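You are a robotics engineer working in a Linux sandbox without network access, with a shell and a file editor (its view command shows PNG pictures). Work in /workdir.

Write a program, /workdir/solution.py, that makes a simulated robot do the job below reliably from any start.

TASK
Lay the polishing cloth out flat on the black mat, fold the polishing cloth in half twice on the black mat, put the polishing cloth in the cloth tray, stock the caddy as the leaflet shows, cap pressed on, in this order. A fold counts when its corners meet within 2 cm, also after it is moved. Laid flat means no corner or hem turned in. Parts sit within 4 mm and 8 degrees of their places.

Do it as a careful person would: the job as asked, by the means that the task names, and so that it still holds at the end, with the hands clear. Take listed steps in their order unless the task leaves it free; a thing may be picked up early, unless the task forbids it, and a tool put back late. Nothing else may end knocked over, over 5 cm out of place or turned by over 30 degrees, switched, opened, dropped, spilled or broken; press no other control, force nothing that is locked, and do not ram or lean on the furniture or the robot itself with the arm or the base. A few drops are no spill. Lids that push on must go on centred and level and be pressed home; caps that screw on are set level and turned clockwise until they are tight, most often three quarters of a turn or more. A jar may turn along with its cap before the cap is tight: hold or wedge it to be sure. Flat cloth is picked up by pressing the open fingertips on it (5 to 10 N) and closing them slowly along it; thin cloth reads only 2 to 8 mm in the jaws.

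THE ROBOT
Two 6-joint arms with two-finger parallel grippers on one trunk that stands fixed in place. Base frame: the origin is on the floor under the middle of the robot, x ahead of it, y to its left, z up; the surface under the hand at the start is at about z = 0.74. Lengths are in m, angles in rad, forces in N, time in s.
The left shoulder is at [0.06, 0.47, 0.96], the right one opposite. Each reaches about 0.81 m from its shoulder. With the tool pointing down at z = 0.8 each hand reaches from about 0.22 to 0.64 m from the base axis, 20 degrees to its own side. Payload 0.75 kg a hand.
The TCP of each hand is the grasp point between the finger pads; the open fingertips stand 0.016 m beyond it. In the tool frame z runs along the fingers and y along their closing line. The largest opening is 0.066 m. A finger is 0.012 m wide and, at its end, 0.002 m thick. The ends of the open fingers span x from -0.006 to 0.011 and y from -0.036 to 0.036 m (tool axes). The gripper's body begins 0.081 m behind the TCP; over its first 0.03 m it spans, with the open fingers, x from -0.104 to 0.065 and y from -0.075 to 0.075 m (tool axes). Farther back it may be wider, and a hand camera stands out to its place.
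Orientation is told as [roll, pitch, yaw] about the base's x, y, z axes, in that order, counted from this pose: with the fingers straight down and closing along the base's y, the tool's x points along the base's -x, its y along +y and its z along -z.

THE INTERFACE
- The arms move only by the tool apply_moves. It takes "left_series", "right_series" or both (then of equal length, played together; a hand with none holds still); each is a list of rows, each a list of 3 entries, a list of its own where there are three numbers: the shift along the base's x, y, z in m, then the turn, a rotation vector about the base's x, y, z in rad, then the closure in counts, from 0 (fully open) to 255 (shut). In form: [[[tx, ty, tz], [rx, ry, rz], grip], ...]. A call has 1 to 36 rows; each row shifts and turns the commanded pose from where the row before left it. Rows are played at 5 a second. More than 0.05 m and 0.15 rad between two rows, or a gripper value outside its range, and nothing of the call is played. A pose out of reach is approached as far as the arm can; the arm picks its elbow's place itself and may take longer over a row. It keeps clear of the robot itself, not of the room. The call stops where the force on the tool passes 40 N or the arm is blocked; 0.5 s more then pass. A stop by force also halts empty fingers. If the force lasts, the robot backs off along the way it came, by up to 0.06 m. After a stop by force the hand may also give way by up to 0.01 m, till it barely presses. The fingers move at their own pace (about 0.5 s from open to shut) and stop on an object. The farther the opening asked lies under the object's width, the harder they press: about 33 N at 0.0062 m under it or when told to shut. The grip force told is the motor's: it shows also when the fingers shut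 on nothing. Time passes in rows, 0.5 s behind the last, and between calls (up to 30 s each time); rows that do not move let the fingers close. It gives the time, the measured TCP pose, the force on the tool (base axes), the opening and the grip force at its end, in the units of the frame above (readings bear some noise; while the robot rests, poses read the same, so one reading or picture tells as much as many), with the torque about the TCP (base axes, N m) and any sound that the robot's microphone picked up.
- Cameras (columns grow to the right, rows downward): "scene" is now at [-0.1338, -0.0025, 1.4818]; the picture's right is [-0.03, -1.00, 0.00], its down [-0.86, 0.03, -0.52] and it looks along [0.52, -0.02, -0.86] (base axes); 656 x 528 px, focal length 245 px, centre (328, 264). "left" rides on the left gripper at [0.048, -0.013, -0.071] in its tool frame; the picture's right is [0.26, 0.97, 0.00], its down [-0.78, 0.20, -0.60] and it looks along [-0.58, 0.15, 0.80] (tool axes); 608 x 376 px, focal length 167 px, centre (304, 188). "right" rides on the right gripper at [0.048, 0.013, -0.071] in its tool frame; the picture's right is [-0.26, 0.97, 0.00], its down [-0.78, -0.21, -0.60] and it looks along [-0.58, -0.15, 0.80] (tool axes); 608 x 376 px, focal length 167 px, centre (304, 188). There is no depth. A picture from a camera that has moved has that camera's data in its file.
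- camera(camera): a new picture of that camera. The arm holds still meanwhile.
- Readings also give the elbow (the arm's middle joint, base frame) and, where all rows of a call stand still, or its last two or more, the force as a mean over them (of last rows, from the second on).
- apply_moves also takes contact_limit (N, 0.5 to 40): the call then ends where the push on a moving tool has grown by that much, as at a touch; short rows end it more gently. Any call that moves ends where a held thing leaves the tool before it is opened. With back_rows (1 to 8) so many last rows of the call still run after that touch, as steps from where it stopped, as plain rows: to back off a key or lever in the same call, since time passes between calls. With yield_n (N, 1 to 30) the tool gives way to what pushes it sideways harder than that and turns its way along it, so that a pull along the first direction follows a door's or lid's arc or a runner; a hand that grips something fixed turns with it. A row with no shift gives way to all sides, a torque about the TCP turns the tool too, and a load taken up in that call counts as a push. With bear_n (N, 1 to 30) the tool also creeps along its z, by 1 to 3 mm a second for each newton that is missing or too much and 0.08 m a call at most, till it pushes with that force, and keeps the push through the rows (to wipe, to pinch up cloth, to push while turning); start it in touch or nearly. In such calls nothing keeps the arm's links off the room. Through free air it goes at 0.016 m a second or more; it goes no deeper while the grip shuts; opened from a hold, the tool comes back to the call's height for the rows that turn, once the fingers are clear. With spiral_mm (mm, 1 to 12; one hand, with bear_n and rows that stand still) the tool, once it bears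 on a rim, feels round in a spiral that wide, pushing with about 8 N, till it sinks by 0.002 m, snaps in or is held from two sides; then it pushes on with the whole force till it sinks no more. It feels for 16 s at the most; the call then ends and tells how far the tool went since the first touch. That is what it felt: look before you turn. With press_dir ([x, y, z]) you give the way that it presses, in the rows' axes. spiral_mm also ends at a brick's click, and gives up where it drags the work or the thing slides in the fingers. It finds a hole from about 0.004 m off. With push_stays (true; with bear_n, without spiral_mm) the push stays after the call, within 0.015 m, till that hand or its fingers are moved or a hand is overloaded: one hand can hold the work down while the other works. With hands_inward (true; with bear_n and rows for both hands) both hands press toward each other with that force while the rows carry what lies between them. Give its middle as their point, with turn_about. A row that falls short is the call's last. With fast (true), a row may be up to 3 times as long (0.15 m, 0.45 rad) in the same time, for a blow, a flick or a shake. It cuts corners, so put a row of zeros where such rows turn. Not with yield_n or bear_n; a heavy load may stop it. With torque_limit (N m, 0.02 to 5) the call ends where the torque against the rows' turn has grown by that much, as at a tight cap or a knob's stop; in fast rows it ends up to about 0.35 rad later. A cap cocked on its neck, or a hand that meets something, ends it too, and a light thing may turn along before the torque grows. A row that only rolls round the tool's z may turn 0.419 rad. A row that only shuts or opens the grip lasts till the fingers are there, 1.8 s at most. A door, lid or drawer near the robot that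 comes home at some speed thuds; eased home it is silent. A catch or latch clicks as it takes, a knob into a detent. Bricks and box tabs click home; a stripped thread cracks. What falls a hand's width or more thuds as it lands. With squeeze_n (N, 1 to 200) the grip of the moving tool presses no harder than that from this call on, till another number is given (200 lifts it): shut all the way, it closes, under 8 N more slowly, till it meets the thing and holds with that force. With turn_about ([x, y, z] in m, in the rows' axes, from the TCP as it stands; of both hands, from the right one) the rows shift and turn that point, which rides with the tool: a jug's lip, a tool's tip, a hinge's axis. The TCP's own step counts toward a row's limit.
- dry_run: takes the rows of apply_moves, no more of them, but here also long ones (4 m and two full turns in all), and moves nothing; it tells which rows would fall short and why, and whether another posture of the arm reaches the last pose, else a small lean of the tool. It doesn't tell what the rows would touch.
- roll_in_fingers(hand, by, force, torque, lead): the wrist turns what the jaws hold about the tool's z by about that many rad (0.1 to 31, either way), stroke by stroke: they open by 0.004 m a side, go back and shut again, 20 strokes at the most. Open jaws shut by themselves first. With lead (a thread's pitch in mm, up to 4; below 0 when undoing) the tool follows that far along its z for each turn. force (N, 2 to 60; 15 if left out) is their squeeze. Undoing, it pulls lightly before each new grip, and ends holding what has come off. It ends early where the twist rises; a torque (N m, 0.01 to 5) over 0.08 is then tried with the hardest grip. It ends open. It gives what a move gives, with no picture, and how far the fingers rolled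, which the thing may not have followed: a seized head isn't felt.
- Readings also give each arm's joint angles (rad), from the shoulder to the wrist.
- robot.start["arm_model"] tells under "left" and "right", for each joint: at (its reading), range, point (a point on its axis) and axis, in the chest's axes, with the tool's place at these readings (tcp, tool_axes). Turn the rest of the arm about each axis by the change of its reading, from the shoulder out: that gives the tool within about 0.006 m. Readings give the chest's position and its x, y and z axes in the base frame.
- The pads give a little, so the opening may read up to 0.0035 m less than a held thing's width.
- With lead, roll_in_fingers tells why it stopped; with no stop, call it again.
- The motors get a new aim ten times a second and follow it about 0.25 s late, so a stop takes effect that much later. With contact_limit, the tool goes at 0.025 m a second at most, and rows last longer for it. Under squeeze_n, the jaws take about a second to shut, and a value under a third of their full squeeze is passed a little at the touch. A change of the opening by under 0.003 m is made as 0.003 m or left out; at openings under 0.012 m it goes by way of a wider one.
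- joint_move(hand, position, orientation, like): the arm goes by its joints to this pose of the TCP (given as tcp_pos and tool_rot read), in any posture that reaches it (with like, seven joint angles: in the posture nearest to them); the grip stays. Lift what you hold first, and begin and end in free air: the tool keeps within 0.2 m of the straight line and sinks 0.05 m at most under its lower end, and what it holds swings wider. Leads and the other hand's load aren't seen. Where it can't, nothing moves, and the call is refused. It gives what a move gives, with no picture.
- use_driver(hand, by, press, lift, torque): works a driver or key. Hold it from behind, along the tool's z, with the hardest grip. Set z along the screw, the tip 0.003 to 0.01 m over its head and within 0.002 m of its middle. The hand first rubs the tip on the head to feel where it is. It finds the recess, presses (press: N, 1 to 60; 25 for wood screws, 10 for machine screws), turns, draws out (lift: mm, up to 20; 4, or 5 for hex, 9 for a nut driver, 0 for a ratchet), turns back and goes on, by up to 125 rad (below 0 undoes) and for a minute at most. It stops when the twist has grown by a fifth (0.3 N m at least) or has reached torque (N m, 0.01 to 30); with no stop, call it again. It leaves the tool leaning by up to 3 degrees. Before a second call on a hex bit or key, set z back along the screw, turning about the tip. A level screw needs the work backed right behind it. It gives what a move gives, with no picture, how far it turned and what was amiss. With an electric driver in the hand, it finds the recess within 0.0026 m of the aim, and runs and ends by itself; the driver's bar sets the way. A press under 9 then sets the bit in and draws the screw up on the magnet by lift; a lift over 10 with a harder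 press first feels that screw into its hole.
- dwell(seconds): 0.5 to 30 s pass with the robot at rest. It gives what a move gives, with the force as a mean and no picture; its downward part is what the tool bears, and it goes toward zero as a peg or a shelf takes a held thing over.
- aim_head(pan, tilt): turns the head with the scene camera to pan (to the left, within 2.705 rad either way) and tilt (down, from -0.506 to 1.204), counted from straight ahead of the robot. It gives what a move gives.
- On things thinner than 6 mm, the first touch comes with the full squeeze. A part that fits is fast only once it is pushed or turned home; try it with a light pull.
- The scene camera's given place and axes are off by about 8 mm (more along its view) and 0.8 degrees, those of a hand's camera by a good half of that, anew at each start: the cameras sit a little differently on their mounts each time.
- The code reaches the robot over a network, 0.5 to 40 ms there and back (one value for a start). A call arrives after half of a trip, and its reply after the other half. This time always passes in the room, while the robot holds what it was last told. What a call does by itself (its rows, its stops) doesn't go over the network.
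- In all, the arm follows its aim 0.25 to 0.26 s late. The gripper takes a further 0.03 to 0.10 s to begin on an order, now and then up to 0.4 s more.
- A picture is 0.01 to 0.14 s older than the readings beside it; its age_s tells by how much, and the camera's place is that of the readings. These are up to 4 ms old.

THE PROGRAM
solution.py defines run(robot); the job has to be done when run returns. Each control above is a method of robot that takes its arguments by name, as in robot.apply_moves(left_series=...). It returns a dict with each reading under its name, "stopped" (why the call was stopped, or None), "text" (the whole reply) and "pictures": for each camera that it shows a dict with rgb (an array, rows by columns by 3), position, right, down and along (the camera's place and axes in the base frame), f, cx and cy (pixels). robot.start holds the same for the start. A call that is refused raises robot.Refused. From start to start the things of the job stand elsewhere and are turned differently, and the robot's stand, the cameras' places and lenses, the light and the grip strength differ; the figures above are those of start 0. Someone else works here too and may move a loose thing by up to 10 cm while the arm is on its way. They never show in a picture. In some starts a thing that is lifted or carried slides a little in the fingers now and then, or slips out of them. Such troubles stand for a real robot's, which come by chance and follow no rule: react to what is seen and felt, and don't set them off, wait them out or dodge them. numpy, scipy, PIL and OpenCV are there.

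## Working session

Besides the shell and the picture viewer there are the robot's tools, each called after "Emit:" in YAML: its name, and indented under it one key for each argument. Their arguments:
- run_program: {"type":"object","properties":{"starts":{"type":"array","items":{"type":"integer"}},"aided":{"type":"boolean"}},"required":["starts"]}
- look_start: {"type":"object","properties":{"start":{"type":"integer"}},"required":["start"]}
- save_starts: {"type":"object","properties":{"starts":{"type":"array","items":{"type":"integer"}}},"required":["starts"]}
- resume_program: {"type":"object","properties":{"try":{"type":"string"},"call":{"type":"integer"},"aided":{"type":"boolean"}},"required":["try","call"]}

Start 0 reads:
t: 0.0
left_tcp_pos: [0.3363, 0.1077, 1.04]
left_tool_rot: [0.016, 0.014, -0.004]
left_contact_force: [-0.6, -0.3, -0.3]
left_torque: [0.01, 0.01, 0.02]
left_width: 0.066
left_finger_force: 0.1
left_joint angles: [0.918, 0.356, 0.0, 1.15, 0.002, 1.656, 0.915]
left_elbow: [0.1572, 0.342, 1.2199]
right_tcp_pos: [0.4632, -0.3402, 0.9814]
right_tool_rot: [-0.005, 0.018, 0.002]
right_contact_force: [0.1, 0.5, 0.5]
right_torque: [0.03, -0.01, -0.03]
right_width: 0.066
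right_finger_force: 0.0
right_joint angles: [0.311, 0.251, 0.0, 1.503, 0.0, 1.407, 0.309]
right_elbow: [0.1861, -0.429, 1.236]
chest position: [0.0, -0.0001, 0.96]
chest axes: [[1.0, 0.0, 0.0], [0.0, 1.0, 0.0], [0.0, 0.0, 1.0]]
head pan, tilt: [-0.035, 1.03]
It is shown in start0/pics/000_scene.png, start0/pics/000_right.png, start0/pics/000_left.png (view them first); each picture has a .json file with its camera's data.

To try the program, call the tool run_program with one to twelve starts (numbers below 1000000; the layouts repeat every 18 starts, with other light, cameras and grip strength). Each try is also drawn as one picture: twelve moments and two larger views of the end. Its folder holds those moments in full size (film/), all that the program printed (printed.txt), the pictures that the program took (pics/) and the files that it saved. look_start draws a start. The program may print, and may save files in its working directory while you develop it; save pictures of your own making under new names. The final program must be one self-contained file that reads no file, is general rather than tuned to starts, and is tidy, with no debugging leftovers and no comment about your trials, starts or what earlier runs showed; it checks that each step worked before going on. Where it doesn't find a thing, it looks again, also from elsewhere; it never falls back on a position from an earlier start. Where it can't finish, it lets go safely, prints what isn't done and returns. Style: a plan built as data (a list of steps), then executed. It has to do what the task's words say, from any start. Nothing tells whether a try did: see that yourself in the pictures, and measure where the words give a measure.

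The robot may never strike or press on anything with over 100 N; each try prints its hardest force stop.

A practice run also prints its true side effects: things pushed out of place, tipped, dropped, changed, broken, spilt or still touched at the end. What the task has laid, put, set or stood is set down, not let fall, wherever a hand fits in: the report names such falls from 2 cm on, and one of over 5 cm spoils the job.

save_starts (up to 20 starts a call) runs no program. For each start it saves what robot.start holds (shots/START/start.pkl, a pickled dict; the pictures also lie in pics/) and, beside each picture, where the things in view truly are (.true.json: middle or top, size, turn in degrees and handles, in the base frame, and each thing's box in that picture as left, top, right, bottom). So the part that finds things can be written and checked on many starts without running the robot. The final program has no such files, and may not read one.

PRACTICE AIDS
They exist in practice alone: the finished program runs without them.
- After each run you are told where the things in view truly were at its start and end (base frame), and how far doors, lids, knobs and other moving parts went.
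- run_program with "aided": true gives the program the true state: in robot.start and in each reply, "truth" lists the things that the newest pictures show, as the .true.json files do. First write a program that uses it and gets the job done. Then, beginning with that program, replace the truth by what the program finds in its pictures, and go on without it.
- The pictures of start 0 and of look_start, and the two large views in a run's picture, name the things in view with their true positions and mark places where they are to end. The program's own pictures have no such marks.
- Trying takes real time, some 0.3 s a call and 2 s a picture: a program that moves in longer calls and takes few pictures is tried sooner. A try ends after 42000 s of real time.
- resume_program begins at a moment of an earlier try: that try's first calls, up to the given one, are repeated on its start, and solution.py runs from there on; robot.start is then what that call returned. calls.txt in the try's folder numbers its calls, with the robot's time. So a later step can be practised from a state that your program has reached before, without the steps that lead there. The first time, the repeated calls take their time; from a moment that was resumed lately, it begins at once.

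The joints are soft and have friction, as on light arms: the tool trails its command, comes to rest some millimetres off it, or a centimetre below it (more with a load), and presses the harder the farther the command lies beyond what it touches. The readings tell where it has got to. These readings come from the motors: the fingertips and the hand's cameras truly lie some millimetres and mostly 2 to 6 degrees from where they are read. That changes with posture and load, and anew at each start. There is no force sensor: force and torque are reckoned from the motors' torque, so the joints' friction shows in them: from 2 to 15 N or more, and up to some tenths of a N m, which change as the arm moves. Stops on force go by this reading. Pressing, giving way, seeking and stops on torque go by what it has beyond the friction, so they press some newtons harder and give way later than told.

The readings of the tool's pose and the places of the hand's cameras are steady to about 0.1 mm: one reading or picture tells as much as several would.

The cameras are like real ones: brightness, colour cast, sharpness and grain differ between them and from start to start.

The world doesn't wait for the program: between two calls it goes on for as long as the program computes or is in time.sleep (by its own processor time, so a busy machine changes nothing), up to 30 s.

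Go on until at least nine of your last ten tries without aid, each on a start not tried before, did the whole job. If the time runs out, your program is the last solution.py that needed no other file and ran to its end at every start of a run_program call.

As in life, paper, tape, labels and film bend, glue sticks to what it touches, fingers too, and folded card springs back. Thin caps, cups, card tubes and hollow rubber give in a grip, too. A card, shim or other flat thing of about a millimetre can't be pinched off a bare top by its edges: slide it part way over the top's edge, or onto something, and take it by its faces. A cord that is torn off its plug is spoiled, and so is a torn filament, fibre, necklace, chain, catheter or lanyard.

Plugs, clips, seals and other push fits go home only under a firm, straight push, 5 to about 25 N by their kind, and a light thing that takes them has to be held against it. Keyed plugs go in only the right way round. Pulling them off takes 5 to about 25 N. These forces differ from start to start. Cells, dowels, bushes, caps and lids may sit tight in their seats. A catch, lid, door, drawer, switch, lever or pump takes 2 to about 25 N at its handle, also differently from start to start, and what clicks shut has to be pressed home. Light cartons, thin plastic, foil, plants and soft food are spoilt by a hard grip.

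```bash
cd /workdir; ls -laR . | head -60; for f in start0/pics/*.json; do echo $f; cat $f; echo; done; nproc; free -g; python3 -V
```

```text
.:
total 16
drwxr-xr-x  4 agent agent 4096 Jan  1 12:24 .
drwxr-xr-x 22 root  root  4096 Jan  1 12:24 ..
drwxr-xr-x  2 agent agent 4096 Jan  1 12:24 pics
drwxr-xr-x  3 agent agent 4096 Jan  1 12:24 start0

./pics:
total 8
drwxr-xr-x 2 agent agent 4096 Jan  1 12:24 .
drwxr-xr-x 4 agent agent 4096 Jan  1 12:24 ..

./start0:
total 12
drwxr-xr-x 3 agent agent 4096 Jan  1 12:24 .
drwxr-xr-x 4 agent agent 4096 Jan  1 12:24 ..
drwxr-xr-x 2 agent agent 4096 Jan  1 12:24 pics

./start0/pics:
total 1112
drwxr-xr-x 2 agent agent   4096 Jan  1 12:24 .
drwxr-xr-x 3 agent agent   4096 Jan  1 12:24 ..
-rw-r--r-- 1 agent agent    195 Jan  1  1970 000_left.json
-rw-r--r-- 1 agent agent 320767 Jan  1  1970 000_left.png
-rw-r--r-- 1 agent agent    200 Jan  1  1970 000_right.json
-rw-r--r-- 1 agent agent 288853 Jan  1  1970 000_right.png
-rw-r--r-- 1 agent agent    201 Jan  1  1970 000_scene.json
-rw-r--r-- 1 agent agent 503191 Jan  1  1970 000_scene.png
start0/pics/000_left.json
{"position": [0.289, 0.0935, 1.1113], "right": [-0.2518, 0.9676, 0.0183], "down": [0.7845, 0.193, 0.5894], "along": [0.5666, 0.1628, -0.8077], "f": 166.8, "cx": 304.0, "cy": 188.0, "age_s": 0.03}
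start0/pics/000_right.json
{"position": [0.4153, -0.3271, 1.0524], "right": [0.2546, 0.967, -0.0106], "down": [0.7859, -0.2005, 0.5848], "along": [0.5634, -0.1573, -0.8111], "f": 166.8, "cx": 304.0, "cy": 188.0, "age_s": 0.026}
start0/pics/000_scene.json
{"position": [-0.1338, -0.0025, 1.4818], "right": [-0.0344, -0.9994, 0.0], "down": [-0.8563, 0.0295, -0.5156], "along": [0.5153, -0.0177, -0.8569], "f": 244.6, "cx": 328.0, "cy": 264.0, "age_s": 0.021}
2
               total        used        free      shared  buff/cache   available
Mem:               3           0           3           0           0           3
Swap:              0           0           0
Python 3.13.15
```

View /workdir/start0/pics/000_scene.png

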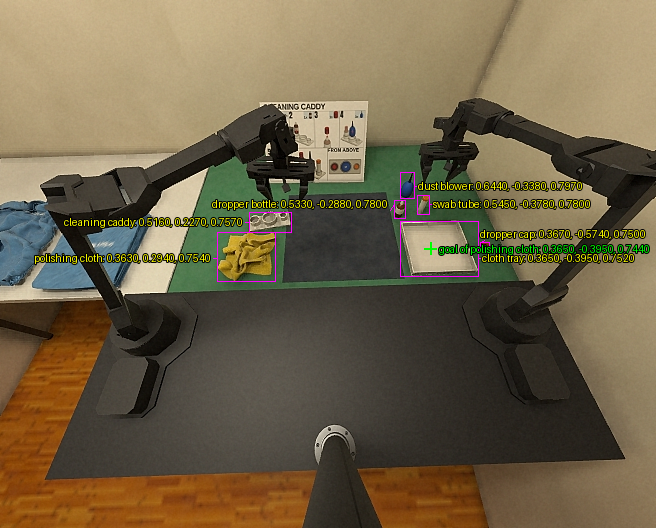

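View /workdir/start0/pics/000_right.png

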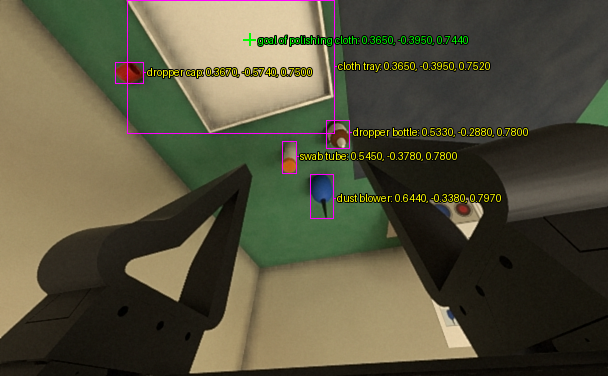

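View /workdir/start0/pics/000_left.png

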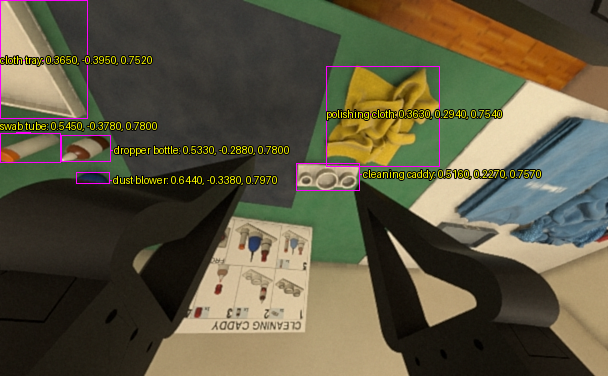

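Emit:
save_starts:
  starts: [0,1,2,3,4,5,6,7,8,9,10,11,12,13,14,15,16,17]

```text
shots/0: start.pkl, pics/000_scene.true.json, pics/000_right.true.json, pics/000_left.true.json
shots/1: start.pkl, pics/000_scene.true.json, pics/000_right.true.json, pics/000_left.true.json
shots/2: start.pkl, pics/000_scene.true.json, pics/000_right.true.json, pics/000_left.true.json
shots/3: start.pkl, pics/000_scene.true.json, pics/000_right.true.json, pics/000_left.true.json
shots/4: start.pkl, pics/000_scene.true.json, pics/000_right.true.json, pics/000_left.true.json
shots/5: start.pkl, pics/000_scene.true.json, pics/000_right.true.json, pics/000_left.true.json
shots/6: start.pkl, pics/000_scene.true.json, pics/000_right.true.json, pics/000_left.true.json
shots/7: start.pkl, pics/000_scene.true.json, pics/000_right.true.json, pics/000_left.true.json
shots/8: start.pkl, pics/000_scene.true.json, pics/000_right.true.json, pics/000_left.true.json
shots/9: start.pkl, pics/000_scene.true.json, pics/000_right.true.json, pics/000_left.true.json
shots/10: start.pkl, pics/000_scene.true.json, pics/000_right.true.json, pics/000_left.true.json
shots/11: start.pkl, pics/000_scene.true.json, pics/000_right.true.json, pics/000_left.true.json
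shots/12: start.pkl, pics/000_scene.true.json, pics/000_right.true.json, pics/000_left.true.json
shots/13: start.pkl, pics/000_scene.true.json, pics/000_right.true.json, pics/000_left.true.json
shots/14: start.pkl, pics/000_scene.true.json, pics/000_right.true.json, pics/000_left.true.json
shots/15: start.pkl, pics/000_scene.true.json, pics/000_right.true.json, pics/000_left.true.json
shots/16: start.pkl, pics/000_scene.true.json, pics/000_right.true.json, pics/000_left.true.json
shots/17: start.pkl, pics/000_scene.true.json, pics/000_right.true.json, pics/000_left.true.json
```

```bash
cd /workdir; ls -R shots/0; cat shots/0/pics/000_scene.true.json; echo; python3 -c "
import pickle
s=pickle.load(open('shots/0/start.pkl','rb'))
for k,v in s.items():
    if k=='pictures':
        for c,p in v.items(): print(c,{a:(b if a!='rgb' else b.shape) for a,b in p.items()})
    else: print(k,repr(v))
"; pip list 2>/dev/null
```

```text
shots/0:
pics
start.pkl

shots/0/pics:
000_left.json
000_left.png
000_left.true.json
000_right.json
000_right.png
000_right.true.json
000_scene.json
000_scene.png
000_scene.true.json
{"time_s": 0.0, "things": [{"name": "polishing cloth", "centre": [0.363, 0.294, 0.754], "corners": [[0.294, 0.379, 0.768], [0.277, 0.201, 0.745], [0.458, 0.208, 0.755], [0.456, 0.375, 0.741]], "top_z": 0.78, "own_corners": [[0.311, 0.366, 0.741], [0.277, 0.201, 0.745], [0.458, 0.208, 0.755], [0.456, 0.375, 0.741]], "lies_open": 0.37, "box": [217, 232, 275, 281]}, {"name": "black mat", "top": [0.455, -0.05, 0.742], "size": [0.42, 0.42], "yaw": -90.0}, {"name": "cloth tray", "top": [0.365, -0.395, 0.744], "size": [0.21, 0.21], "yaw": -90.0}, {"name": "cleaning caddy", "centre": [0.516, 0.227, 0.757], "size": [0.16, 0.07, 0.032], "yaw": -81.0, "tilt": 1, "foot_top_z": [0.74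, 0.774], "box": [249, 212, 291, 232]}, {"name": "dropper bottle", "centre": [0.533, -0.288, 0.78], "size": [0.031, 0.031, 0.08], "yaw": 96.0, "tilt": 0, "foot_top_z": [0.74, 0.82], "box": [394, 200, 405, 218]}, {"name": "dust blower", "centre": [0.644, -0.338, 0.797], "size": [0.046, 0.046, 0.115], "yaw": 45.0, "tilt": 0, "foot_top_z": [0.74, 0.855], "box": [400, 172, 414, 198]}, {"name": "swab tube", "centre": [0.545, -0.378, 0.78], "size": [0.023, 0.023, 0.081], "yaw": -37.0, "tilt": 0, "foot_top_z": [0.74, 0.821], "box": [417, 195, 429, 214]}, {"name": "dropper cap", "centre": [0.367, -0.574, 0.75], "size": [0.02, 0.02, 0.024], "yaw": 5.0, "tilt": 90, "foot_top_z": [0.74, 0.76], "box": [480, 242, 489, 248]}, {"name": "cloth tray", "centre": [0.365, -0.395, 0.752], "size": [0.22, 0.22, 0.024], "yaw": -90.0, "tilt": 0, "foot_top_z": [0.74, 0.764], "box": [400, 221, 478, 276]}]}
stopped None
text 't: 0.0\nleft_tcp_pos: [0.3363, 0.1077, 1.04]\nleft_tool_rot: [0.016, 0.014, -0.004]\nleft_contact_force: [-0.6, -0.3, -0.3]\nleft_torque: [0.01, 0.01, 0.02]\nleft_width: 0.066\nleft_finger_force: 0.1\nleft_joint angles: [0.918, 0.356, 0.0, 1.15, 0.002, 1.656, 0.915]\nleft_elbow: [0.1572, 0.342, 1.2199]\nright_tcp_pos: [0.4632, -0.3402, 0.9814]\nright_tool_rot: [-0.005, 0.018, 0.002]\nright_contact_force: [0.1, 0.5, 0.5]\nright_torque: [0.03, -0.01, -0.03]\nright_width: 0.066\nright_finger_force: 0.0\nright_joint angles: [0.311, 0.251, 0.0, 1.503, 0.0, 1.407, 0.309]\nright_elbow: [0.1861, -0.429, 1.236]\nchest position: [0.0, -0.0001, 0.96]\nchest axes: [[1.0, 0.0, 0.0], [0.0, 1.0, 0.0], [0.0, 0.0, 1.0]]\nhead pan, tilt: [-0.035, 1.03]'
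t 0.0
left_tcp_pos [0.3363, 0.1077, 1.04]
left_tool_rot [0.016, 0.014, -0.004]
left_contact_force [-0.6, -0.3, -0.3]
left_torque [0.01, 0.01, 0.02]
left_width 0.066
left_finger_force 0.1
left_joint angles [0.918, 0.356, 0.0, 1.15, 0.002, 1.656, 0.915]
left_elbow [0.1572, 0.342, 1.2199]
right_tcp_pos [0.4632, -0.3402, 0.9814]
right_tool_rot [-0.005, 0.018, 0.002]
right_contact_force [0.1, 0.5, 0.5]
right_torque [0.03, -0.01, -0.03]
right_width 0.066
right_finger_force 0.0
right_joint angles [0.311, 0.251, 0.0, 1.503, 0.0, 1.407, 0.309]
right_elbow [0.1861, -0.429, 1.236]
chest position [0.0, -0.0001, 0.96]
chest axes [[1.0, 0.0, 0.0], [0.0, 1.0, 0.0], [0.0, 0.0, 1.0]]
head pan, tilt [-0.035, 1.03]
scene {'position': array([-0.1338, -0.0025,  1.4818]), 'right': array([-0.0344, -0.9994,  0.    ]), 'down': array([-0.8563,  0.0295, -0.5156]), 'along': array([ 0.5153, -0.0177, -0.8569]), 'f': 244.6, 'cx': 328.0, 'cy': 264.0, 'age_s': 0.021, 'rgb': (528, 656, 3)}
right {'position': array([ 0.4153, -0.3271,  1.0524]), 'right': array([ 0.2546,  0.967 , -0.0106]), 'down': array([ 0.7859, -0.2005,  0.5848]), 'along': array([ 0.5634, -0.1573, -0.8111]), 'f': 166.8, 'cx': 304.0, 'cy': 188.0, 'age_s': 0.026, 'rgb': (376, 608, 3)}
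left {'position': array([0.289 , 0.0935, 1.1113]), 'right': array([-0.2518,  0.9676,  0.0183]), 'down': array([0.7845, 0.193 , 0.5894]), 'along': array([ 0.5666,  0.1628, -0.8077]), 'f': 166.8, 'cx': 304.0, 'cy': 188.0, 'age_s': 0.03, 'rgb': (376, 608, 3)}
arm_model {'left': {'at': [0.91874, 0.35622, 0.0, 1.15052, 0.0014, 1.65667, 0.91368], 'range': [[-3.05433, 3.05433], [-1.81514, 1.22173], [0.0, 0.0], [0.03491, 3.10669], [-3.05433, 3.05433], [-1.8326, 2.19911], [-3.05433, 3.05433]], 'point': [[0.06, 0.47, -0.048], [0.06, 0.47, 0.0], [0.06, 0.47, 0.0], [0.1574, 0.3425, 0.2604], [0.2785, 0.1839, 0.2732], [0.3391, 0.1045, 0.2796], [0.3376, 0.1063, 0.1749]], 'axis': [[0.0, 0.0, -1.0], [0.7948, 0.6069, 0.0], [0.0, 0.0, 0.0], [0.7948, 0.6069, 0.0], [-0.6056, 0.7932, -0.064], [0.7948, 0.6068, -0.0014], [0.0144, -0.0165, 0.9998]], 'slides': [False, False, False, False, False, False, False], 'tcp': [0.3363, 0.1078, 0.0799], 'tool_axes': [[-0.9999, 0.0042, 0.0136], [0.0044, 0.9999, 0.0164], [-0.0136, 0.0165, -0.9998]]}, 'right': {'at': [0.31154, 0.25133, 0.0, 1.50273, 0.00017, 1.40621, 0.30927], 'range': [[-3.05433, 3.05433], [-1.81514, 1.22173], [0.0, 0.0], [0.03491, 3.10669], [-3.05433, 3.05433], [-1.8326, 2.19911], [-3.05433, 3.05433]], 'point': [[0.06, -0.47, -0.0481], [0.06, -0.47, 0.0], [0.06, -0.47, 0.0], [0.1859, -0.4295, 0.2758], [0.3731, -0.3692, 0.2393], [0.4667, -0.3391, 0.2211], [0.4648, -0.3396, 0.1163]], 'axis': [[0.0, 0.0, 1.0], [-0.3065, 0.9519, 0.0], [0.0, 0.0, 0.0], [-0.3065, 0.9519, 0.0], [0.9359, 0.3013, -0.1823], [-0.3064, 0.9519, 0.0002], [-0.018, -0.0056, -0.9998]], 'slides': [False, False, False, False, False, False, False], 'tcp': [0.4632, -0.3402, 0.0214], 'tool_axes': [[-0.9999, -0.0013, 0.0172], [-0.0014, 1.0, -0.0056], [-0.0172, -0.0056, -0.9998]]}}
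```

```bash
cd /workdir; mkdir -p v; python3 -c "
import pickle,numpy as np,cv2
ims=[]
for i in range(18):
    s=pickle.load(open(f'shots/{i}/start.pkl','rb'))
    im=s['pictures']['scene']['rgb'][70:310,150:520]
    im=cv2.resize(im,None,fx=1.7,fy=1.7,interpolation=cv2.INTER_CUBIC)
    cv2.putText(im,str(i),(5,25),0,1,(255,0,0),2)
    ims.append(im)
for k in range(2):
    g=np.vstack([np.hstack(ims[k*9+r*3:k*9+r*3+3]) for r in range(3)])
    cv2.imwrite(f'v/all{k}.png',g[...,::-1])
"
```

```text
(no output)
```

View /workdir/v/all0.png

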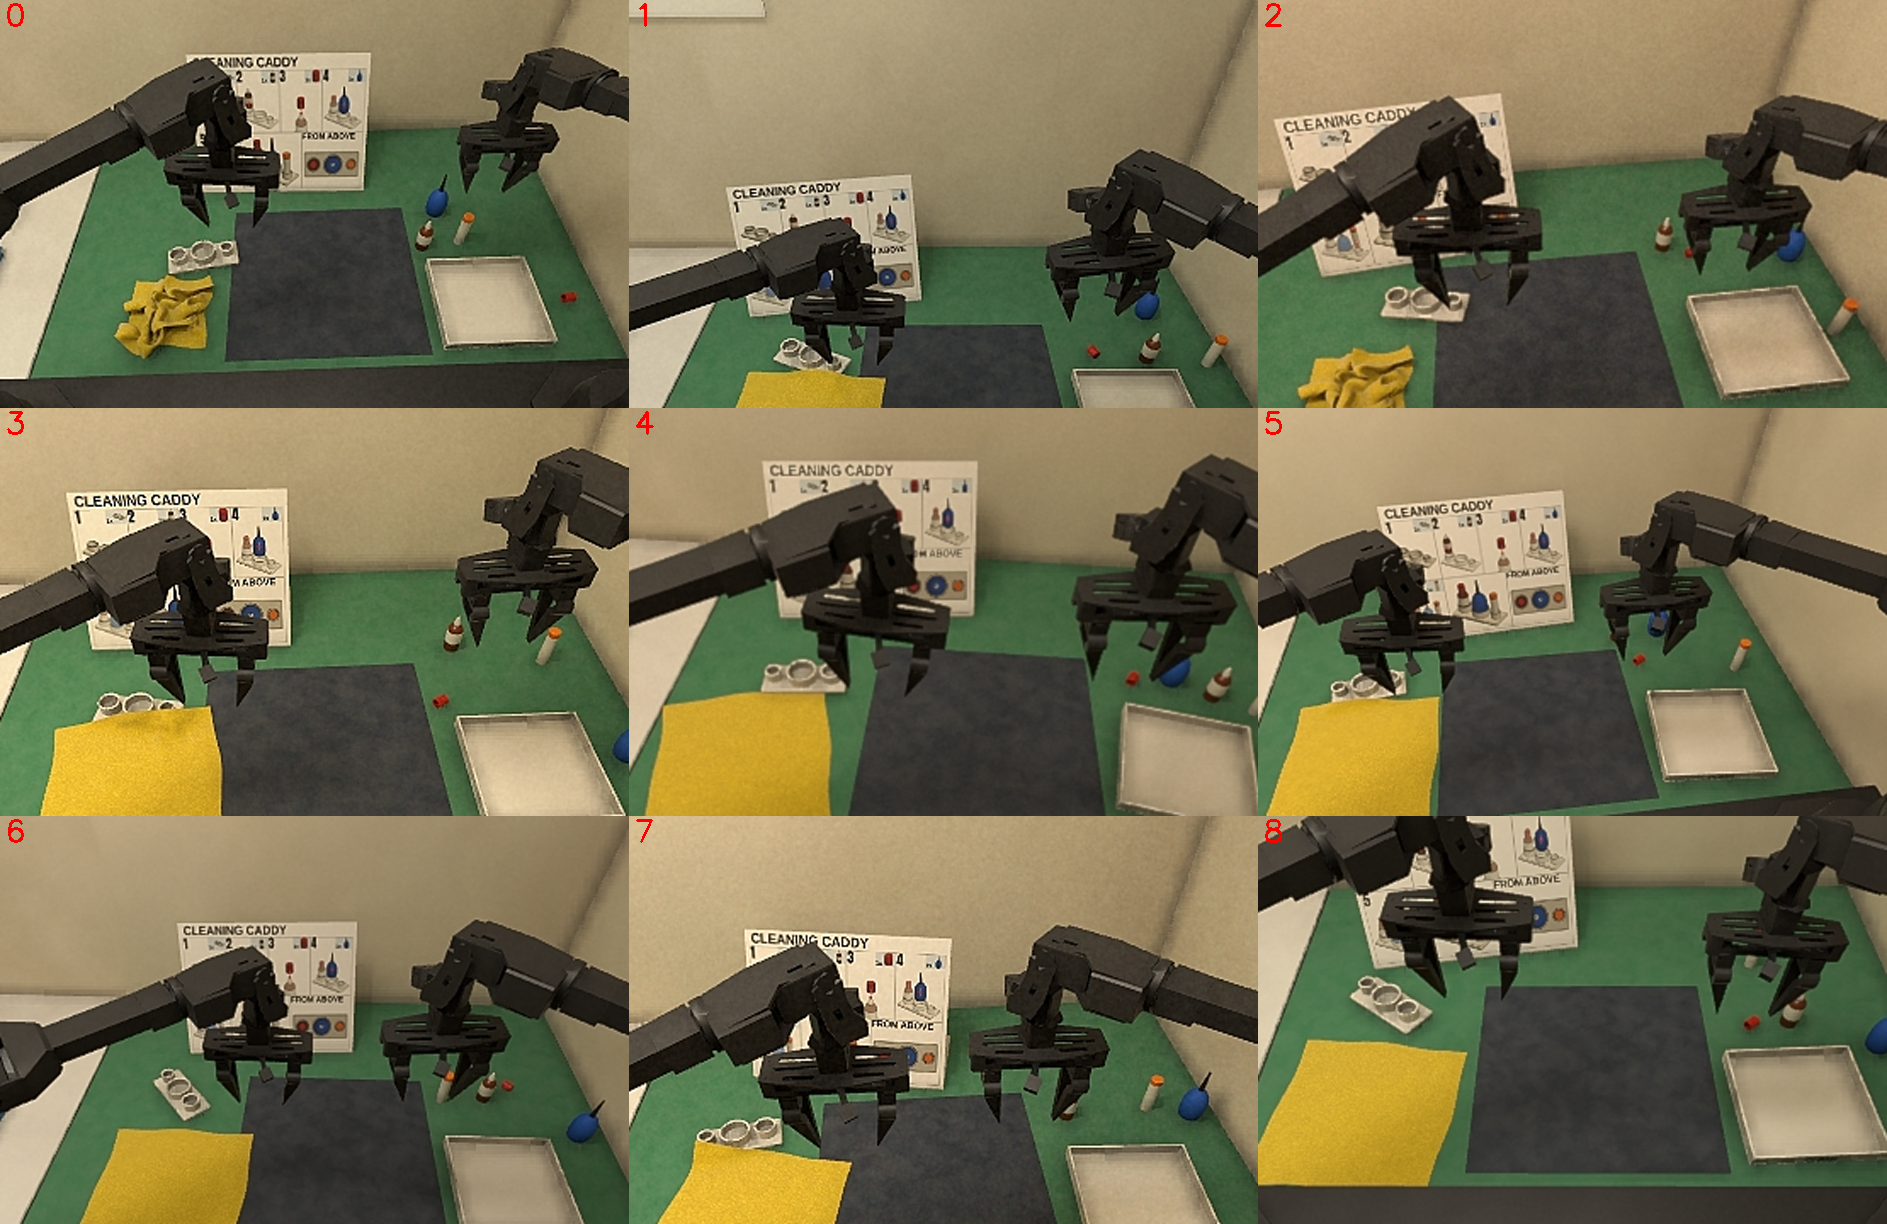

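View /workdir/v/all1.png

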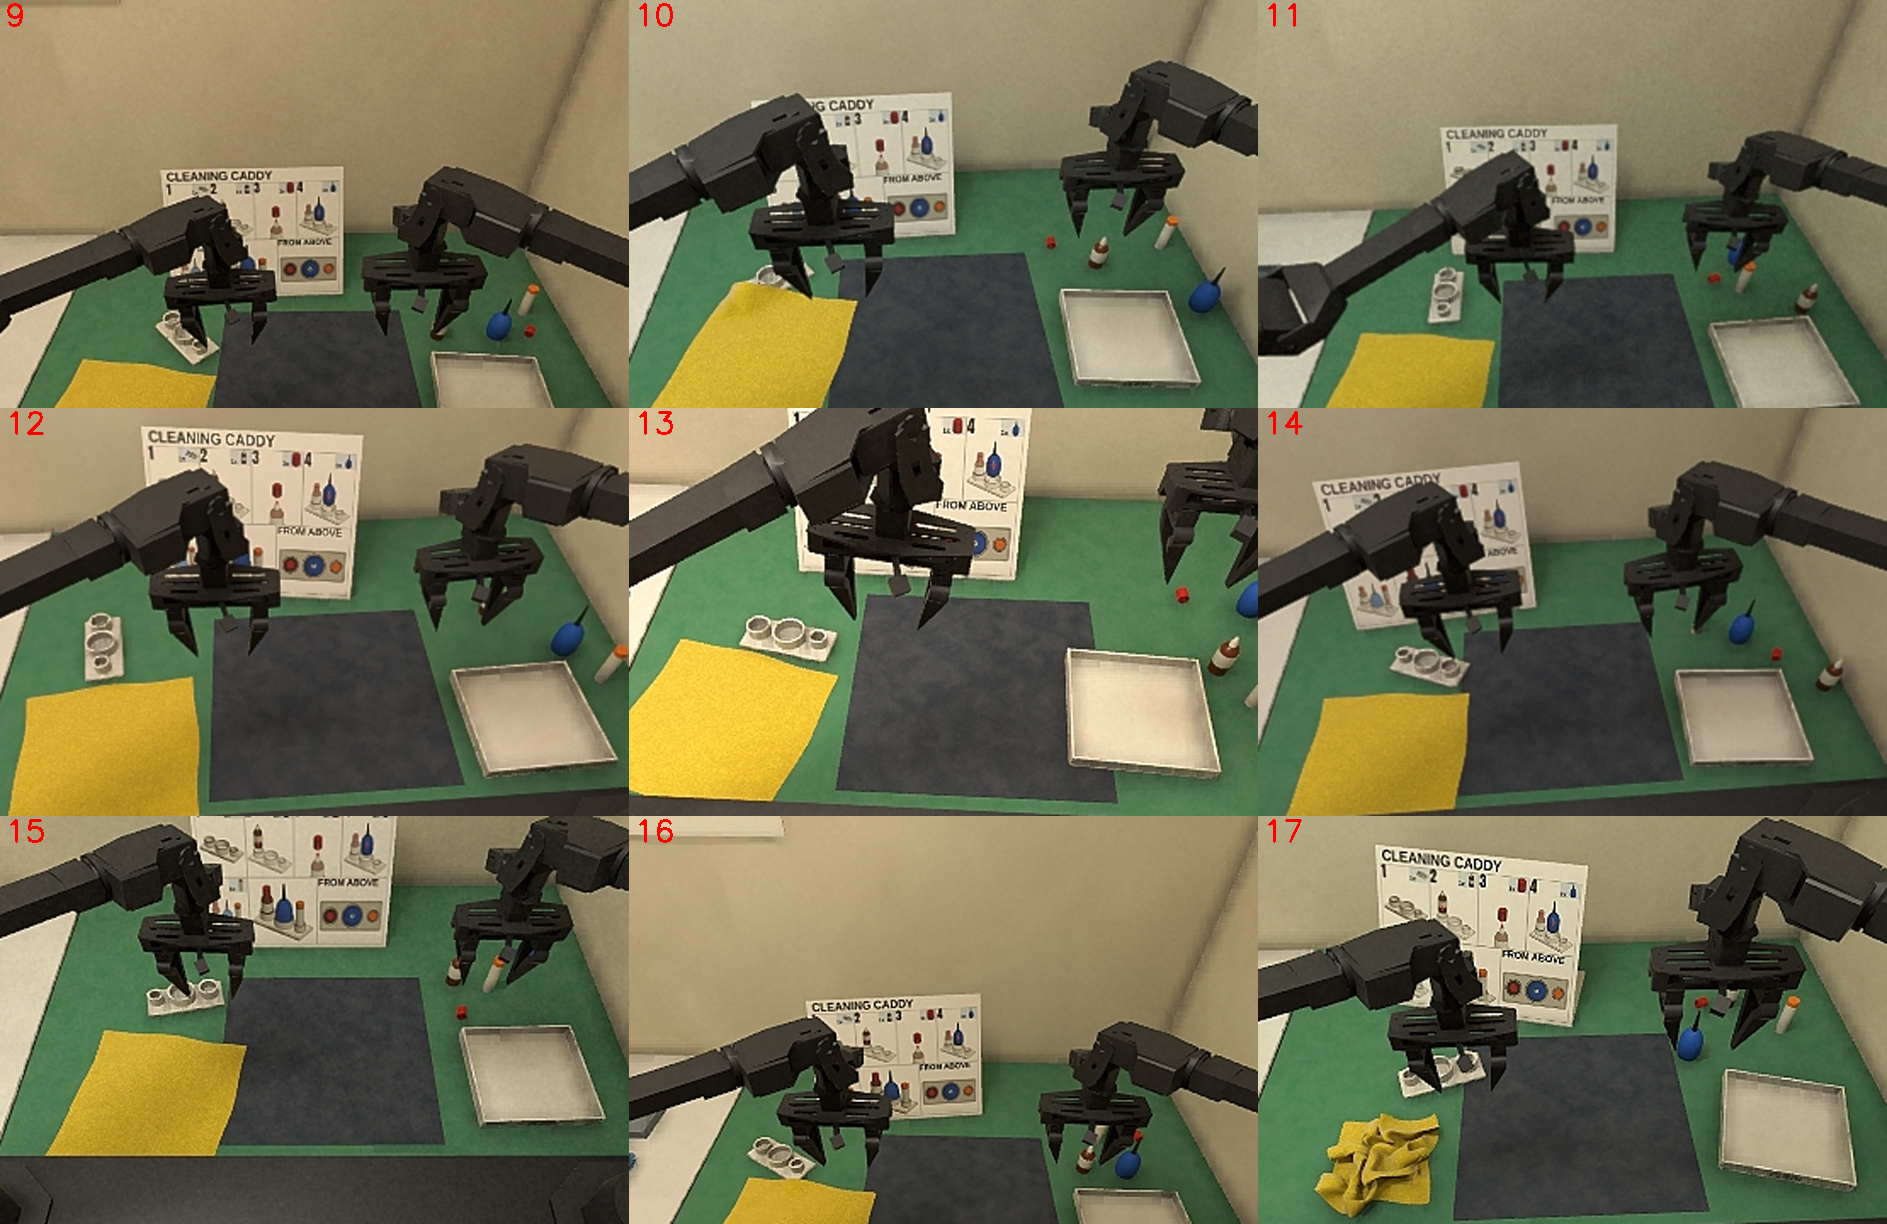

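```bash
cd /workdir; python3 -c "
import json,pickle
for i in range(18):
    T={}
    for c in ('scene','left','right'):
        for t in json.load(open(f'shots/{i}/pics/000_{c}.true.json'))['things']:
            T.setdefault(t['name']+('*' if 'top' in t else ''),t)
    s=pickle.load(open(f'shots/{i}/start.pkl','rb'))
    print('==',i,s['left_tcp_pos'],s['right_tcp_pos'],s['chest position'],s['head pan, tilt'],s['pictures']['scene']['f'],s['pictures']['left']['f'],s['pictures']['right']['f'])
    for n,t in T.items():
        if n=='cloth tray*': continue
        print('  ',n,*[v for k,v in t.items() if k in ('centre','top','size','yaw','tilt','own_corners','lies_open','top_z')])
"; python3 -c "import numpy,scipy,cv2,PIL;print(numpy.__version__,scipy.__version__,cv2.__version__)"; python3 -c "import mujoco" ; python3 -c "import matplotlib"; which gcc g++ cc
```

```text
== 0 [0.3363, 0.1077, 1.04] [0.4632, -0.3402, 0.9814] [0.0, -0.0001, 0.96] [-0.035, 1.03] 244.6 166.8 166.8
   polishing cloth [0.363, 0.294, 0.754] 0.78 [[0.311, 0.366, 0.741], [0.277, 0.201, 0.745], [0.458, 0.208, 0.755], [0.456, 0.375, 0.741]] 0.37
   black mat* [0.455, -0.05, 0.742] [0.42, 0.42] -90.0
   cleaning caddy [0.516, 0.227, 0.757] [0.16, 0.07, 0.032] -81.0 1
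   dropper bottle [0.533, -0.288, 0.78] [0.031, 0.031, 0.08] 96.0 0
   dust blower [0.644, -0.338, 0.797] [0.046, 0.046, 0.115] 45.0 0
   swab tube [0.545, -0.378, 0.78] [0.023, 0.023, 0.081] -37.0 0
   dropper cap [0.367, -0.574, 0.75] [0.02, 0.02, 0.024] 5.0 90
   cloth tray [0.365, -0.395, 0.752] [0.22, 0.22, 0.024] -90.0 0
== 1 [0.3337, 0.1176, 1.0022] [0.3517, -0.2253, 1.0796] [-0.0001, -0.0001, 0.9602] [-0.009, 0.784] 269.5 166.8 166.8
   polishing cloth [0.363, 0.262, 0.742] 0.758 [[0.219, 0.43, 0.741], [0.197, 0.129, 0.738], [0.5, 0.102, 0.744], [0.522, 0.401, 0.741]] 1.0
   black mat* [0.455, -0.05, 0.742] [0.42, 0.42] -90.0
   cleaning caddy [0.551, 0.267, 0.756] [0.16, 0.07, 0.032] -114.0 0
   dropper bottle [0.555, -0.472, 0.78] [0.031, 0.031, 0.08] 18.0 0
   dust blower [0.697, -0.512, 0.797] [0.046, 0.046, 0.115] 58.0 0
   swab tube [0.541, -0.601, 0.78] [0.023, 0.023, 0.081] 134.0 0
   dropper cap [0.569, -0.357, 0.75] [0.02, 0.02, 0.024] -67.0 90
   cloth tray [0.397, -0.404, 0.752] [0.22, 0.22, 0.024] -90.0 0
== 2 [0.287, 0.0376, 1.0517] [0.3473, -0.2867, 1.0118] [0.0001, -0.0, 0.9601] [-0.115, 0.904] 294.6 166.8 166.8
   polishing cloth [0.363, 0.294, 0.754] 0.78 [[0.311, 0.366, 0.741], [0.277, 0.201, 0.745], [0.458, 0.208, 0.755], [0.456, 0.375, 0.741]] 0.37
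   black mat* [0.455, -0.05, 0.742] [0.42, 0.42] -90.0
   cleaning caddy [0.557, 0.181, 0.757] [0.16, 0.07, 0.032] -103.0 1
   dropper bottle [0.67, -0.318, 0.78] [0.031, 0.031, 0.08] 177.0 0
   dust blower [0.609, -0.573, 0.797] [0.046, 0.046, 0.115] 76.0 0
   swab tube [0.404, -0.581, 0.78] [0.023, 0.023, 0.081] -71.0 0
   dropper cap [0.636, -0.372, 0.75] [0.02, 0.02, 0.024] -178.0 90
   cloth tray [0.396, -0.436, 0.752] [0.22, 0.22, 0.024] -90.0 0
== 3 [0.3398, 0.0962, 1.0173] [0.3949, -0.2823, 1.0497] [0.0002, -0.0002, 0.96] [-0.045, 0.887] 310.2 166.8 166.8
   polishing cloth [0.396, 0.272, 0.743] 0.779 [[0.224, 0.409, 0.741], [0.261, 0.109, 0.743], [0.56, 0.15, 0.751], [0.527, 0.436, 0.741]] 1.0
   black mat* [0.455, -0.05, 0.742] [0.42, 0.42] -90.0
   cleaning caddy [0.555, 0.283, 0.756] [0.16, 0.07, 0.032] -100.0 0
   dropper bottle [0.709, -0.347, 0.78] [0.031, 0.031, 0.08] -117.0 0
   dust blower [0.411, -0.589, 0.797] [0.046, 0.046, 0.115] 131.0 0
   swab tube [0.656, -0.523, 0.78] [0.023, 0.023, 0.081] -160.0 0
   dropper cap [0.55, -0.29, 0.75] [0.02, 0.02, 0.024] 29.0 90
   cloth tray [0.388, -0.415, 0.752] [0.22, 0.22, 0.024] -90.0 0
== 4 [0.2763, 0.0856, 1.054] [0.3003, -0.1874, 1.08] [-0.0002, 0.0, 0.9601] [0.08, 0.93] 307.9 166.8 166.8
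   polishing cloth [0.359, 0.364, 0.74] 0.744 [[0.184, 0.476, 0.708], [0.245, 0.184, 0.741], [0.538, 0.256, 0.742], [0.463, 0.548, 0.741]] 1.0
   black mat* [0.455, -0.05, 0.742] [0.42, 0.42] -90.0
   cleaning caddy [0.551, 0.295, 0.756] [0.16, 0.07, 0.032] 95.0 1
   dropper bottle [0.582, -0.495, 0.78] [0.031, 0.031, 0.08] 120.0 0
   dust blower [0.616, -0.421, 0.797] [0.046, 0.046, 0.115] -32.0 0
   swab tube [0.551, -0.568, 0.78] [0.023, 0.023, 0.081] 48.0 0
   dropper cap [0.608, -0.346, 0.75] [0.02, 0.02, 0.024] 62.0 90
   cloth tray [0.405, -0.406, 0.752] [0.22, 0.22, 0.024] -100.0 0
== 5 [0.3285, 0.1321, 1.0174] [0.3603, -0.2111, 1.0241] [-0.0001, -0.0001, 0.96] [-0.134, 0.949] 255.5 166.8 166.8
   polishing cloth [0.409, 0.319, 0.741] 0.756 [[0.254, 0.477, 0.741], [0.251, 0.175, 0.741], [0.555, 0.167, 0.742], [0.558, 0.467, 0.741]] 1.0
   black mat* [0.455, -0.05, 0.742] [0.42, 0.42] -90.0
   cleaning caddy [0.594, 0.324, 0.756] [0.16, 0.07, 0.032] 98.0 0
   dropper bottle [0.705, -0.269, 0.78] [0.031, 0.031, 0.08] 14.0 0
   dust blower [0.714, -0.375, 0.797] [0.046, 0.046, 0.115] 174.0 0
   swab tube [0.567, -0.531, 0.78] [0.023, 0.023, 0.081] 108.0 0
   dropper cap [0.612, -0.306, 0.75] [0.02, 0.02, 0.024] 33.0 90
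   cloth tray [0.38, -0.397, 0.752] [0.22, 0.22, 0.024] -94.0 0
== 6 [0.3446, 0.0755, 1.0042] [0.3146, -0.1615, 1.0552] [0.0, 0.0, 0.9599] [0.04, 0.909] 253.4 166.8 166.8
   polishing cloth [0.333, 0.284, 0.739] 0.744 [[0.195, 0.444, 0.712], [0.194, 0.141, 0.707], [0.476, 0.131, 0.744], [0.481, 0.433, 0.741]] 1.0
   black mat* [0.455, -0.05, 0.742] [0.42, 0.42] -90.0
   cleaning caddy [0.591, 0.314, 0.756] [0.16, 0.07, 0.032] 40.0 0
   dropper bottle [0.611, -0.399, 0.78] [0.031, 0.031, 0.08] -141.0 0
   dust blower [0.501, -0.579, 0.797] [0.046, 0.046, 0.115] -57.0 0
   swab tube [0.602, -0.299, 0.78] [0.023, 0.023, 0.081] -66.0 0
   dropper cap [0.647, -0.464, 0.75] [0.02, 0.02, 0.024] -48.0 90
   cloth tray [0.365, -0.395, 0.752] [0.22, 0.22, 0.024] -90.0 0
== 7 [0.2826, 0.0622, 1.0605] [0.3145, -0.1613, 1.0466] [0.0002, 0.0, 0.9601] [-0.059, 0.845] 301.5 166.8 166.8
   polishing cloth [0.383, 0.274, 0.742] 0.775 [[0.263, 0.46, 0.741], [0.201, 0.164, 0.74], [0.495, 0.096, 0.744], [0.547, 0.388, 0.775]] 1.0
   black mat* [0.455, -0.05, 0.742] [0.42, 0.42] -90.0
   cleaning caddy [0.571, 0.316, 0.756] [0.16, 0.07, 0.032] 100.0 0
   dropper bottle [0.59, -0.338, 0.78] [0.031, 0.031, 0.08] 133.0 0
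   dust blower [0.572, -0.589, 0.797] [0.046, 0.046, 0.115] -32.0 0
   swab tube [0.599, -0.509, 0.78] [0.023, 0.023, 0.081] -102.0 0
   dropper cap [0.652, -0.345, 0.75] [0.02, 0.02, 0.024] -81.0 90
   cloth tray [0.373, -0.416, 0.752] [0.22, 0.22, 0.024] -93.0 0
== 8 [0.3338, 0.1171, 1.0497] [0.3521, -0.2254, 1.0026] [0.0001, -0.0001, 0.96] [0.012, 1.037] 305.8 166.8 166.8
   polishing cloth [0.363, 0.347, 0.741] 0.742 [[0.224, 0.52, 0.741], [0.193, 0.219, 0.736], [0.493, 0.181, 0.742], [0.525, 0.482, 0.741]] 1.0
   black mat* [0.455, -0.05, 0.742] [0.42, 0.42] -90.0
   cleaning caddy [0.609, 0.339, 0.756] [0.16, 0.07, 0.032] 52.0 0
   dropper bottle [0.566, -0.418, 0.78] [0.031, 0.031, 0.08] 56.0 0
   dust blower [0.505, -0.565, 0.797] [0.046, 0.046, 0.115] -72.0 0
   swab tube [0.727, -0.376, 0.78] [0.023, 0.023, 0.081] 8.0 0
   dropper cap [0.556, -0.346, 0.75] [0.02, 0.02, 0.024] 36.0 90
   cloth tray [0.375, -0.396, 0.752] [0.22, 0.22, 0.024] -87.0 0
== 9 [0.3412, 0.091, 1.0065] [0.3111, -0.1683, 1.06] [-0.0001, -0.0001, 0.9599] [-0.028, 0.806] 268.9 166.8 166.8
   polishing cloth [0.35, 0.335, 0.74] 0.743 [[0.223, 0.517, 0.741], [0.19, 0.22, 0.706], [0.468, 0.161, 0.743], [0.521, 0.458, 0.741]] 1.0
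   black mat* [0.455, -0.05, 0.742] [0.42, 0.42] -90.0
   cleaning caddy [0.578, 0.24, 0.756] [0.16, 0.07, 0.032] -138.0 0
   dropper bottle [0.579, -0.333, 0.78] [0.031, 0.031, 0.08] -178.0 0
   dust blower [0.579, -0.467, 0.797] [0.046, 0.046, 0.115] 62.0 0
   swab tube [0.652, -0.556, 0.78] [0.023, 0.023, 0.081] -134.0 0
   dropper cap [0.582, -0.547, 0.75] [0.02, 0.02, 0.024] -125.0 90
   cloth tray [0.394, -0.402, 0.752] [0.22, 0.22, 0.024] -95.0 0
== 10 [0.2746, 0.0914, 1.0699] [0.395, -0.281, 1.0427] [0.0001, 0.0001, 0.9599] [-0.056, 0.93] 277.5 166.8 166.8
   polishing cloth [0.418, 0.292, 0.743] 0.78 [[0.298, 0.476, 0.741], [0.238, 0.181, 0.741], [0.534, 0.117, 0.744], [0.588, 0.389, 0.744]] 1.0
   black mat* [0.455, -0.05, 0.742] [0.42, 0.42] -90.0
   cleaning caddy [0.598, 0.298, 0.756] [0.16, 0.07, 0.032] 126.0 0
   dropper bottle [0.617, -0.411, 0.78] [0.031, 0.031, 0.08] 164.0 0
   dust blower [0.481, -0.591, 0.797] [0.046, 0.046, 0.115] -20.0 0
   swab tube [0.666, -0.576, 0.78] [0.023, 0.023, 0.081] 98.0 0
   dropper cap [0.685, -0.323, 0.75] [0.02, 0.02, 0.024] 83.0 90
   cloth tray [0.408, -0.408, 0.752] [0.22, 0.22, 0.024] -95.0 0
== 11 [0.3505, 0.0385, 1.0117] [0.4229, -0.2905, 0.9923] [-0.0, -0.0, 0.9601] [-0.044, 0.864] 255.5 166.8 166.8
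   polishing cloth [0.35, 0.292, 0.74] 0.743 [[0.216, 0.469, 0.741], [0.188, 0.169, 0.713], [0.475, 0.123, 0.742], [0.516, 0.422, 0.741]] 1.0
   black mat* [0.455, -0.1, 0.742] [0.42, 0.42] -90.0
   cleaning caddy [0.615, 0.242, 0.756] [0.16, 0.07, 0.032] -178.0 0
   dropper bottle [0.527, -0.577, 0.78] [0.031, 0.031, 0.08] 100.0 0
   dust blower [0.695, -0.478, 0.797] [0.046, 0.046, 0.115] -38.0 0
   swab tube [0.597, -0.456, 0.78] [0.023, 0.023, 0.081] -54.0 0
   dropper cap [0.632, -0.402, 0.75] [0.02, 0.02, 0.024] -170.0 90
   cloth tray [0.373, -0.461, 0.752] [0.22, 0.22, 0.024] -88.0 0
== 12 [0.3479, 0.0561, 0.99] [0.3767, -0.2686, 0.9889] [-0.0, 0.0001, 0.9598] [-0.075, 0.995] 293.3 166.8 166.8
   polishing cloth [0.349, 0.283, 0.74] 0.744 [[0.189, 0.424, 0.716], [0.208, 0.123, 0.741], [0.51, 0.147, 0.742], [0.481, 0.448, 0.741]] 1.0
   black mat* [0.455, -0.1, 0.742] [0.42, 0.42] -90.0
   cleaning caddy [0.593, 0.322, 0.756] [0.16, 0.07, 0.032] -171.0 0
   dropper bottle [0.646, -0.459, 0.78] [0.031, 0.031, 0.08] 123.0 0
   dust blower [0.528, -0.578, 0.797] [0.046, 0.046, 0.115] 176.0 0
   swab tube [0.45, -0.627, 0.78] [0.023, 0.023, 0.081] -31.0 0
   cloth tray [0.368, -0.452, 0.752] [0.22, 0.22, 0.024] -88.0 0
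== 13 [0.2846, 0.0526, 1.0659] [0.3589, -0.27, 1.079] [-0.0, -0.0001, 0.9601] [0.045, 0.993] 328.7 166.8 166.8
   polishing cloth [0.355, 0.367, 0.74] 0.743 [[0.24, 0.557, 0.741], [0.191, 0.264, 0.702], [0.462, 0.185, 0.742], [0.533, 0.479, 0.741]] 1.0
   black mat* [0.455, -0.05, 0.742] [0.42, 0.42] -90.0
   cleaning caddy [0.537, 0.284, 0.756] [0.16, 0.07, 0.032] -101.0 0
   dropper bottle [0.512, -0.464, 0.78] [0.031, 0.031, 0.08] 158.0 0
   dust blower [0.656, -0.552, 0.797] [0.046, 0.046, 0.115] 6.0 0
   swab tube [0.441, -0.505, 0.78] [0.023, 0.023, 0.081] -87.0 0
   dropper cap [0.684, -0.435, 0.75] [0.02, 0.02, 0.024] 91.0 90
   cloth tray [0.408, -0.308, 0.753] [0.22, 0.22, 0.024] 87.0 1
== 14 [0.3427, 0.0858, 1.0185] [0.3631, -0.2055, 1.0146] [0.0, 0.0002, 0.96] [-0.073, 0.993] 267.5 166.8 166.8
   polishing cloth [0.339, 0.299, 0.74] 0.745 [[0.195, 0.463, 0.726], [0.191, 0.161, 0.712], [0.479, 0.142, 0.745], [0.492, 0.444, 0.741]] 1.0
   black mat* [0.455, -0.05, 0.742] [0.42, 0.42] -90.0
   cleaning caddy [0.558, 0.228, 0.757] [0.16, 0.07, 0.032] 66.0 1
   dropper bottle [0.442, -0.601, 0.78] [0.031, 0.031, 0.08] -68.0 0
   dust blower [0.59, -0.461, 0.797] [0.046, 0.046, 0.115] 141.0 0
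   swab tube [0.623, -0.374, 0.78] [0.023, 0.023, 0.081] 97.0 0
   dropper cap [0.529, -0.528, 0.75] [0.02, 0.02, 0.024] -117.0 90
   cloth tray [0.373, -0.397, 0.752] [0.22, 0.22, 0.024] -94.0 0
== 15 [0.3931, 0.141, 0.9757] [0.4096, -0.2878, 0.9828] [-0.0001, 0.0001, 0.9598] [0.002, 1.086] 274.3 166.8 166.8
   polishing cloth [0.346, 0.282, 0.74] 0.744 [[0.213, 0.46, 0.741], [0.192, 0.161, 0.704], [0.47, 0.111, 0.744], [0.513, 0.411, 0.741]] 1.0
   black mat* [0.455, -0.05, 0.742] [0.42, 0.42] -90.0
   cleaning caddy [0.597, 0.25, 0.756] [0.16, 0.07, 0.032] 102.0 0
   dropper bottle [0.652, -0.333, 0.78] [0.031, 0.031, 0.08] -154.0 0
   dust blower [0.711, -0.5, 0.797] [0.046, 0.046, 0.115] -66.0 0
   swab tube [0.629, -0.405, 0.78] [0.023, 0.023, 0.081] 26.0 0
   dropper cap [0.553, -0.335, 0.75] [0.02, 0.02, 0.024] 77.0 90
   cloth tray [0.393, -0.436, 0.752] [0.22, 0.22, 0.024] -88.0 0
== 16 [0.3243, 0.1412, 1.0295] [0.3532, -0.2233, 1.0116] [0.0, -0.0001, 0.9601] [0.047, 0.803] 257.9 166.8 166.8
   polishing cloth [0.349, 0.298, 0.741] 0.755 [[0.213, 0.473, 0.741], [0.188, 0.173, 0.714], [0.477, 0.131, 0.744], [0.514, 0.428, 0.741]] 1.0
   black mat* [0.455, -0.05, 0.742] [0.42, 0.42] -90.0
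   cleaning caddy [0.566, 0.367, 0.756] [0.16, 0.07, 0.032] -122.0 0
   dropper bottle [0.564, -0.343, 0.78] [0.031, 0.031, 0.08] -120.0 0
   dust blower [0.555, -0.435, 0.797] [0.046, 0.046, 0.115] -102.0 0
   swab tube [0.662, -0.397, 0.78] [0.023, 0.023, 0.081] -64.0 0
   dropper cap [0.672, -0.5, 0.75] [0.02, 0.02, 0.024] 95.0 90
   cloth tray [0.378, -0.414, 0.752] [0.22, 0.22, 0.024] -90.0 0
== 17 [0.3349, 0.1123, 0.9765] [0.3026, -0.1828, 1.0776] [-0.0001, -0.0001, 0.9601] [-0.052, 0.963] 298.7 166.8 166.8
   polishing cloth [0.363, 0.294, 0.754] 0.78 [[0.311, 0.366, 0.741], [0.277, 0.201, 0.745], [0.458, 0.208, 0.755], [0.456, 0.375, 0.741]] 0.37
   black mat* [0.455, -0.05, 0.742] [0.42, 0.42] -90.0
   cleaning caddy [0.559, 0.204, 0.757] [0.16, 0.07, 0.032] 107.0 1
   dropper bottle [0.753, -0.406, 0.78] [0.031, 0.031, 0.08] -103.0 0
   dust blower [0.599, -0.289, 0.797] [0.046, 0.046, 0.115] 49.0 0
   swab tube [0.665, -0.5, 0.78] [0.023, 0.023, 0.081] 71.0 0
   dropper cap [0.749, -0.347, 0.75] [0.02, 0.02, 0.024] 21.0 90
   cloth tray [0.405, -0.427, 0.752] [0.22, 0.22, 0.024] -105.0 0
2.3.5 1.16.1 4.12.0Traceback (most recent call last):
  File "<string>", line 1, in <module>
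    import matplotlib
ModuleNotFoundError: No module named 'matplotlib'
which: no gcc in (/usr/local/sbin:/usr/local/bin:/usr/sbin:/usr/bin:/sbin:/bin)
which: no g++ in (/usr/local/sbin:/usr/local/bin:/usr/sbin:/usr/bin:/sbin:/bin)
which: no cc in (/usr/local/sbin:/usr/local/bin:/usr/sbin:/usr/bin:/sbin:/bin)
```

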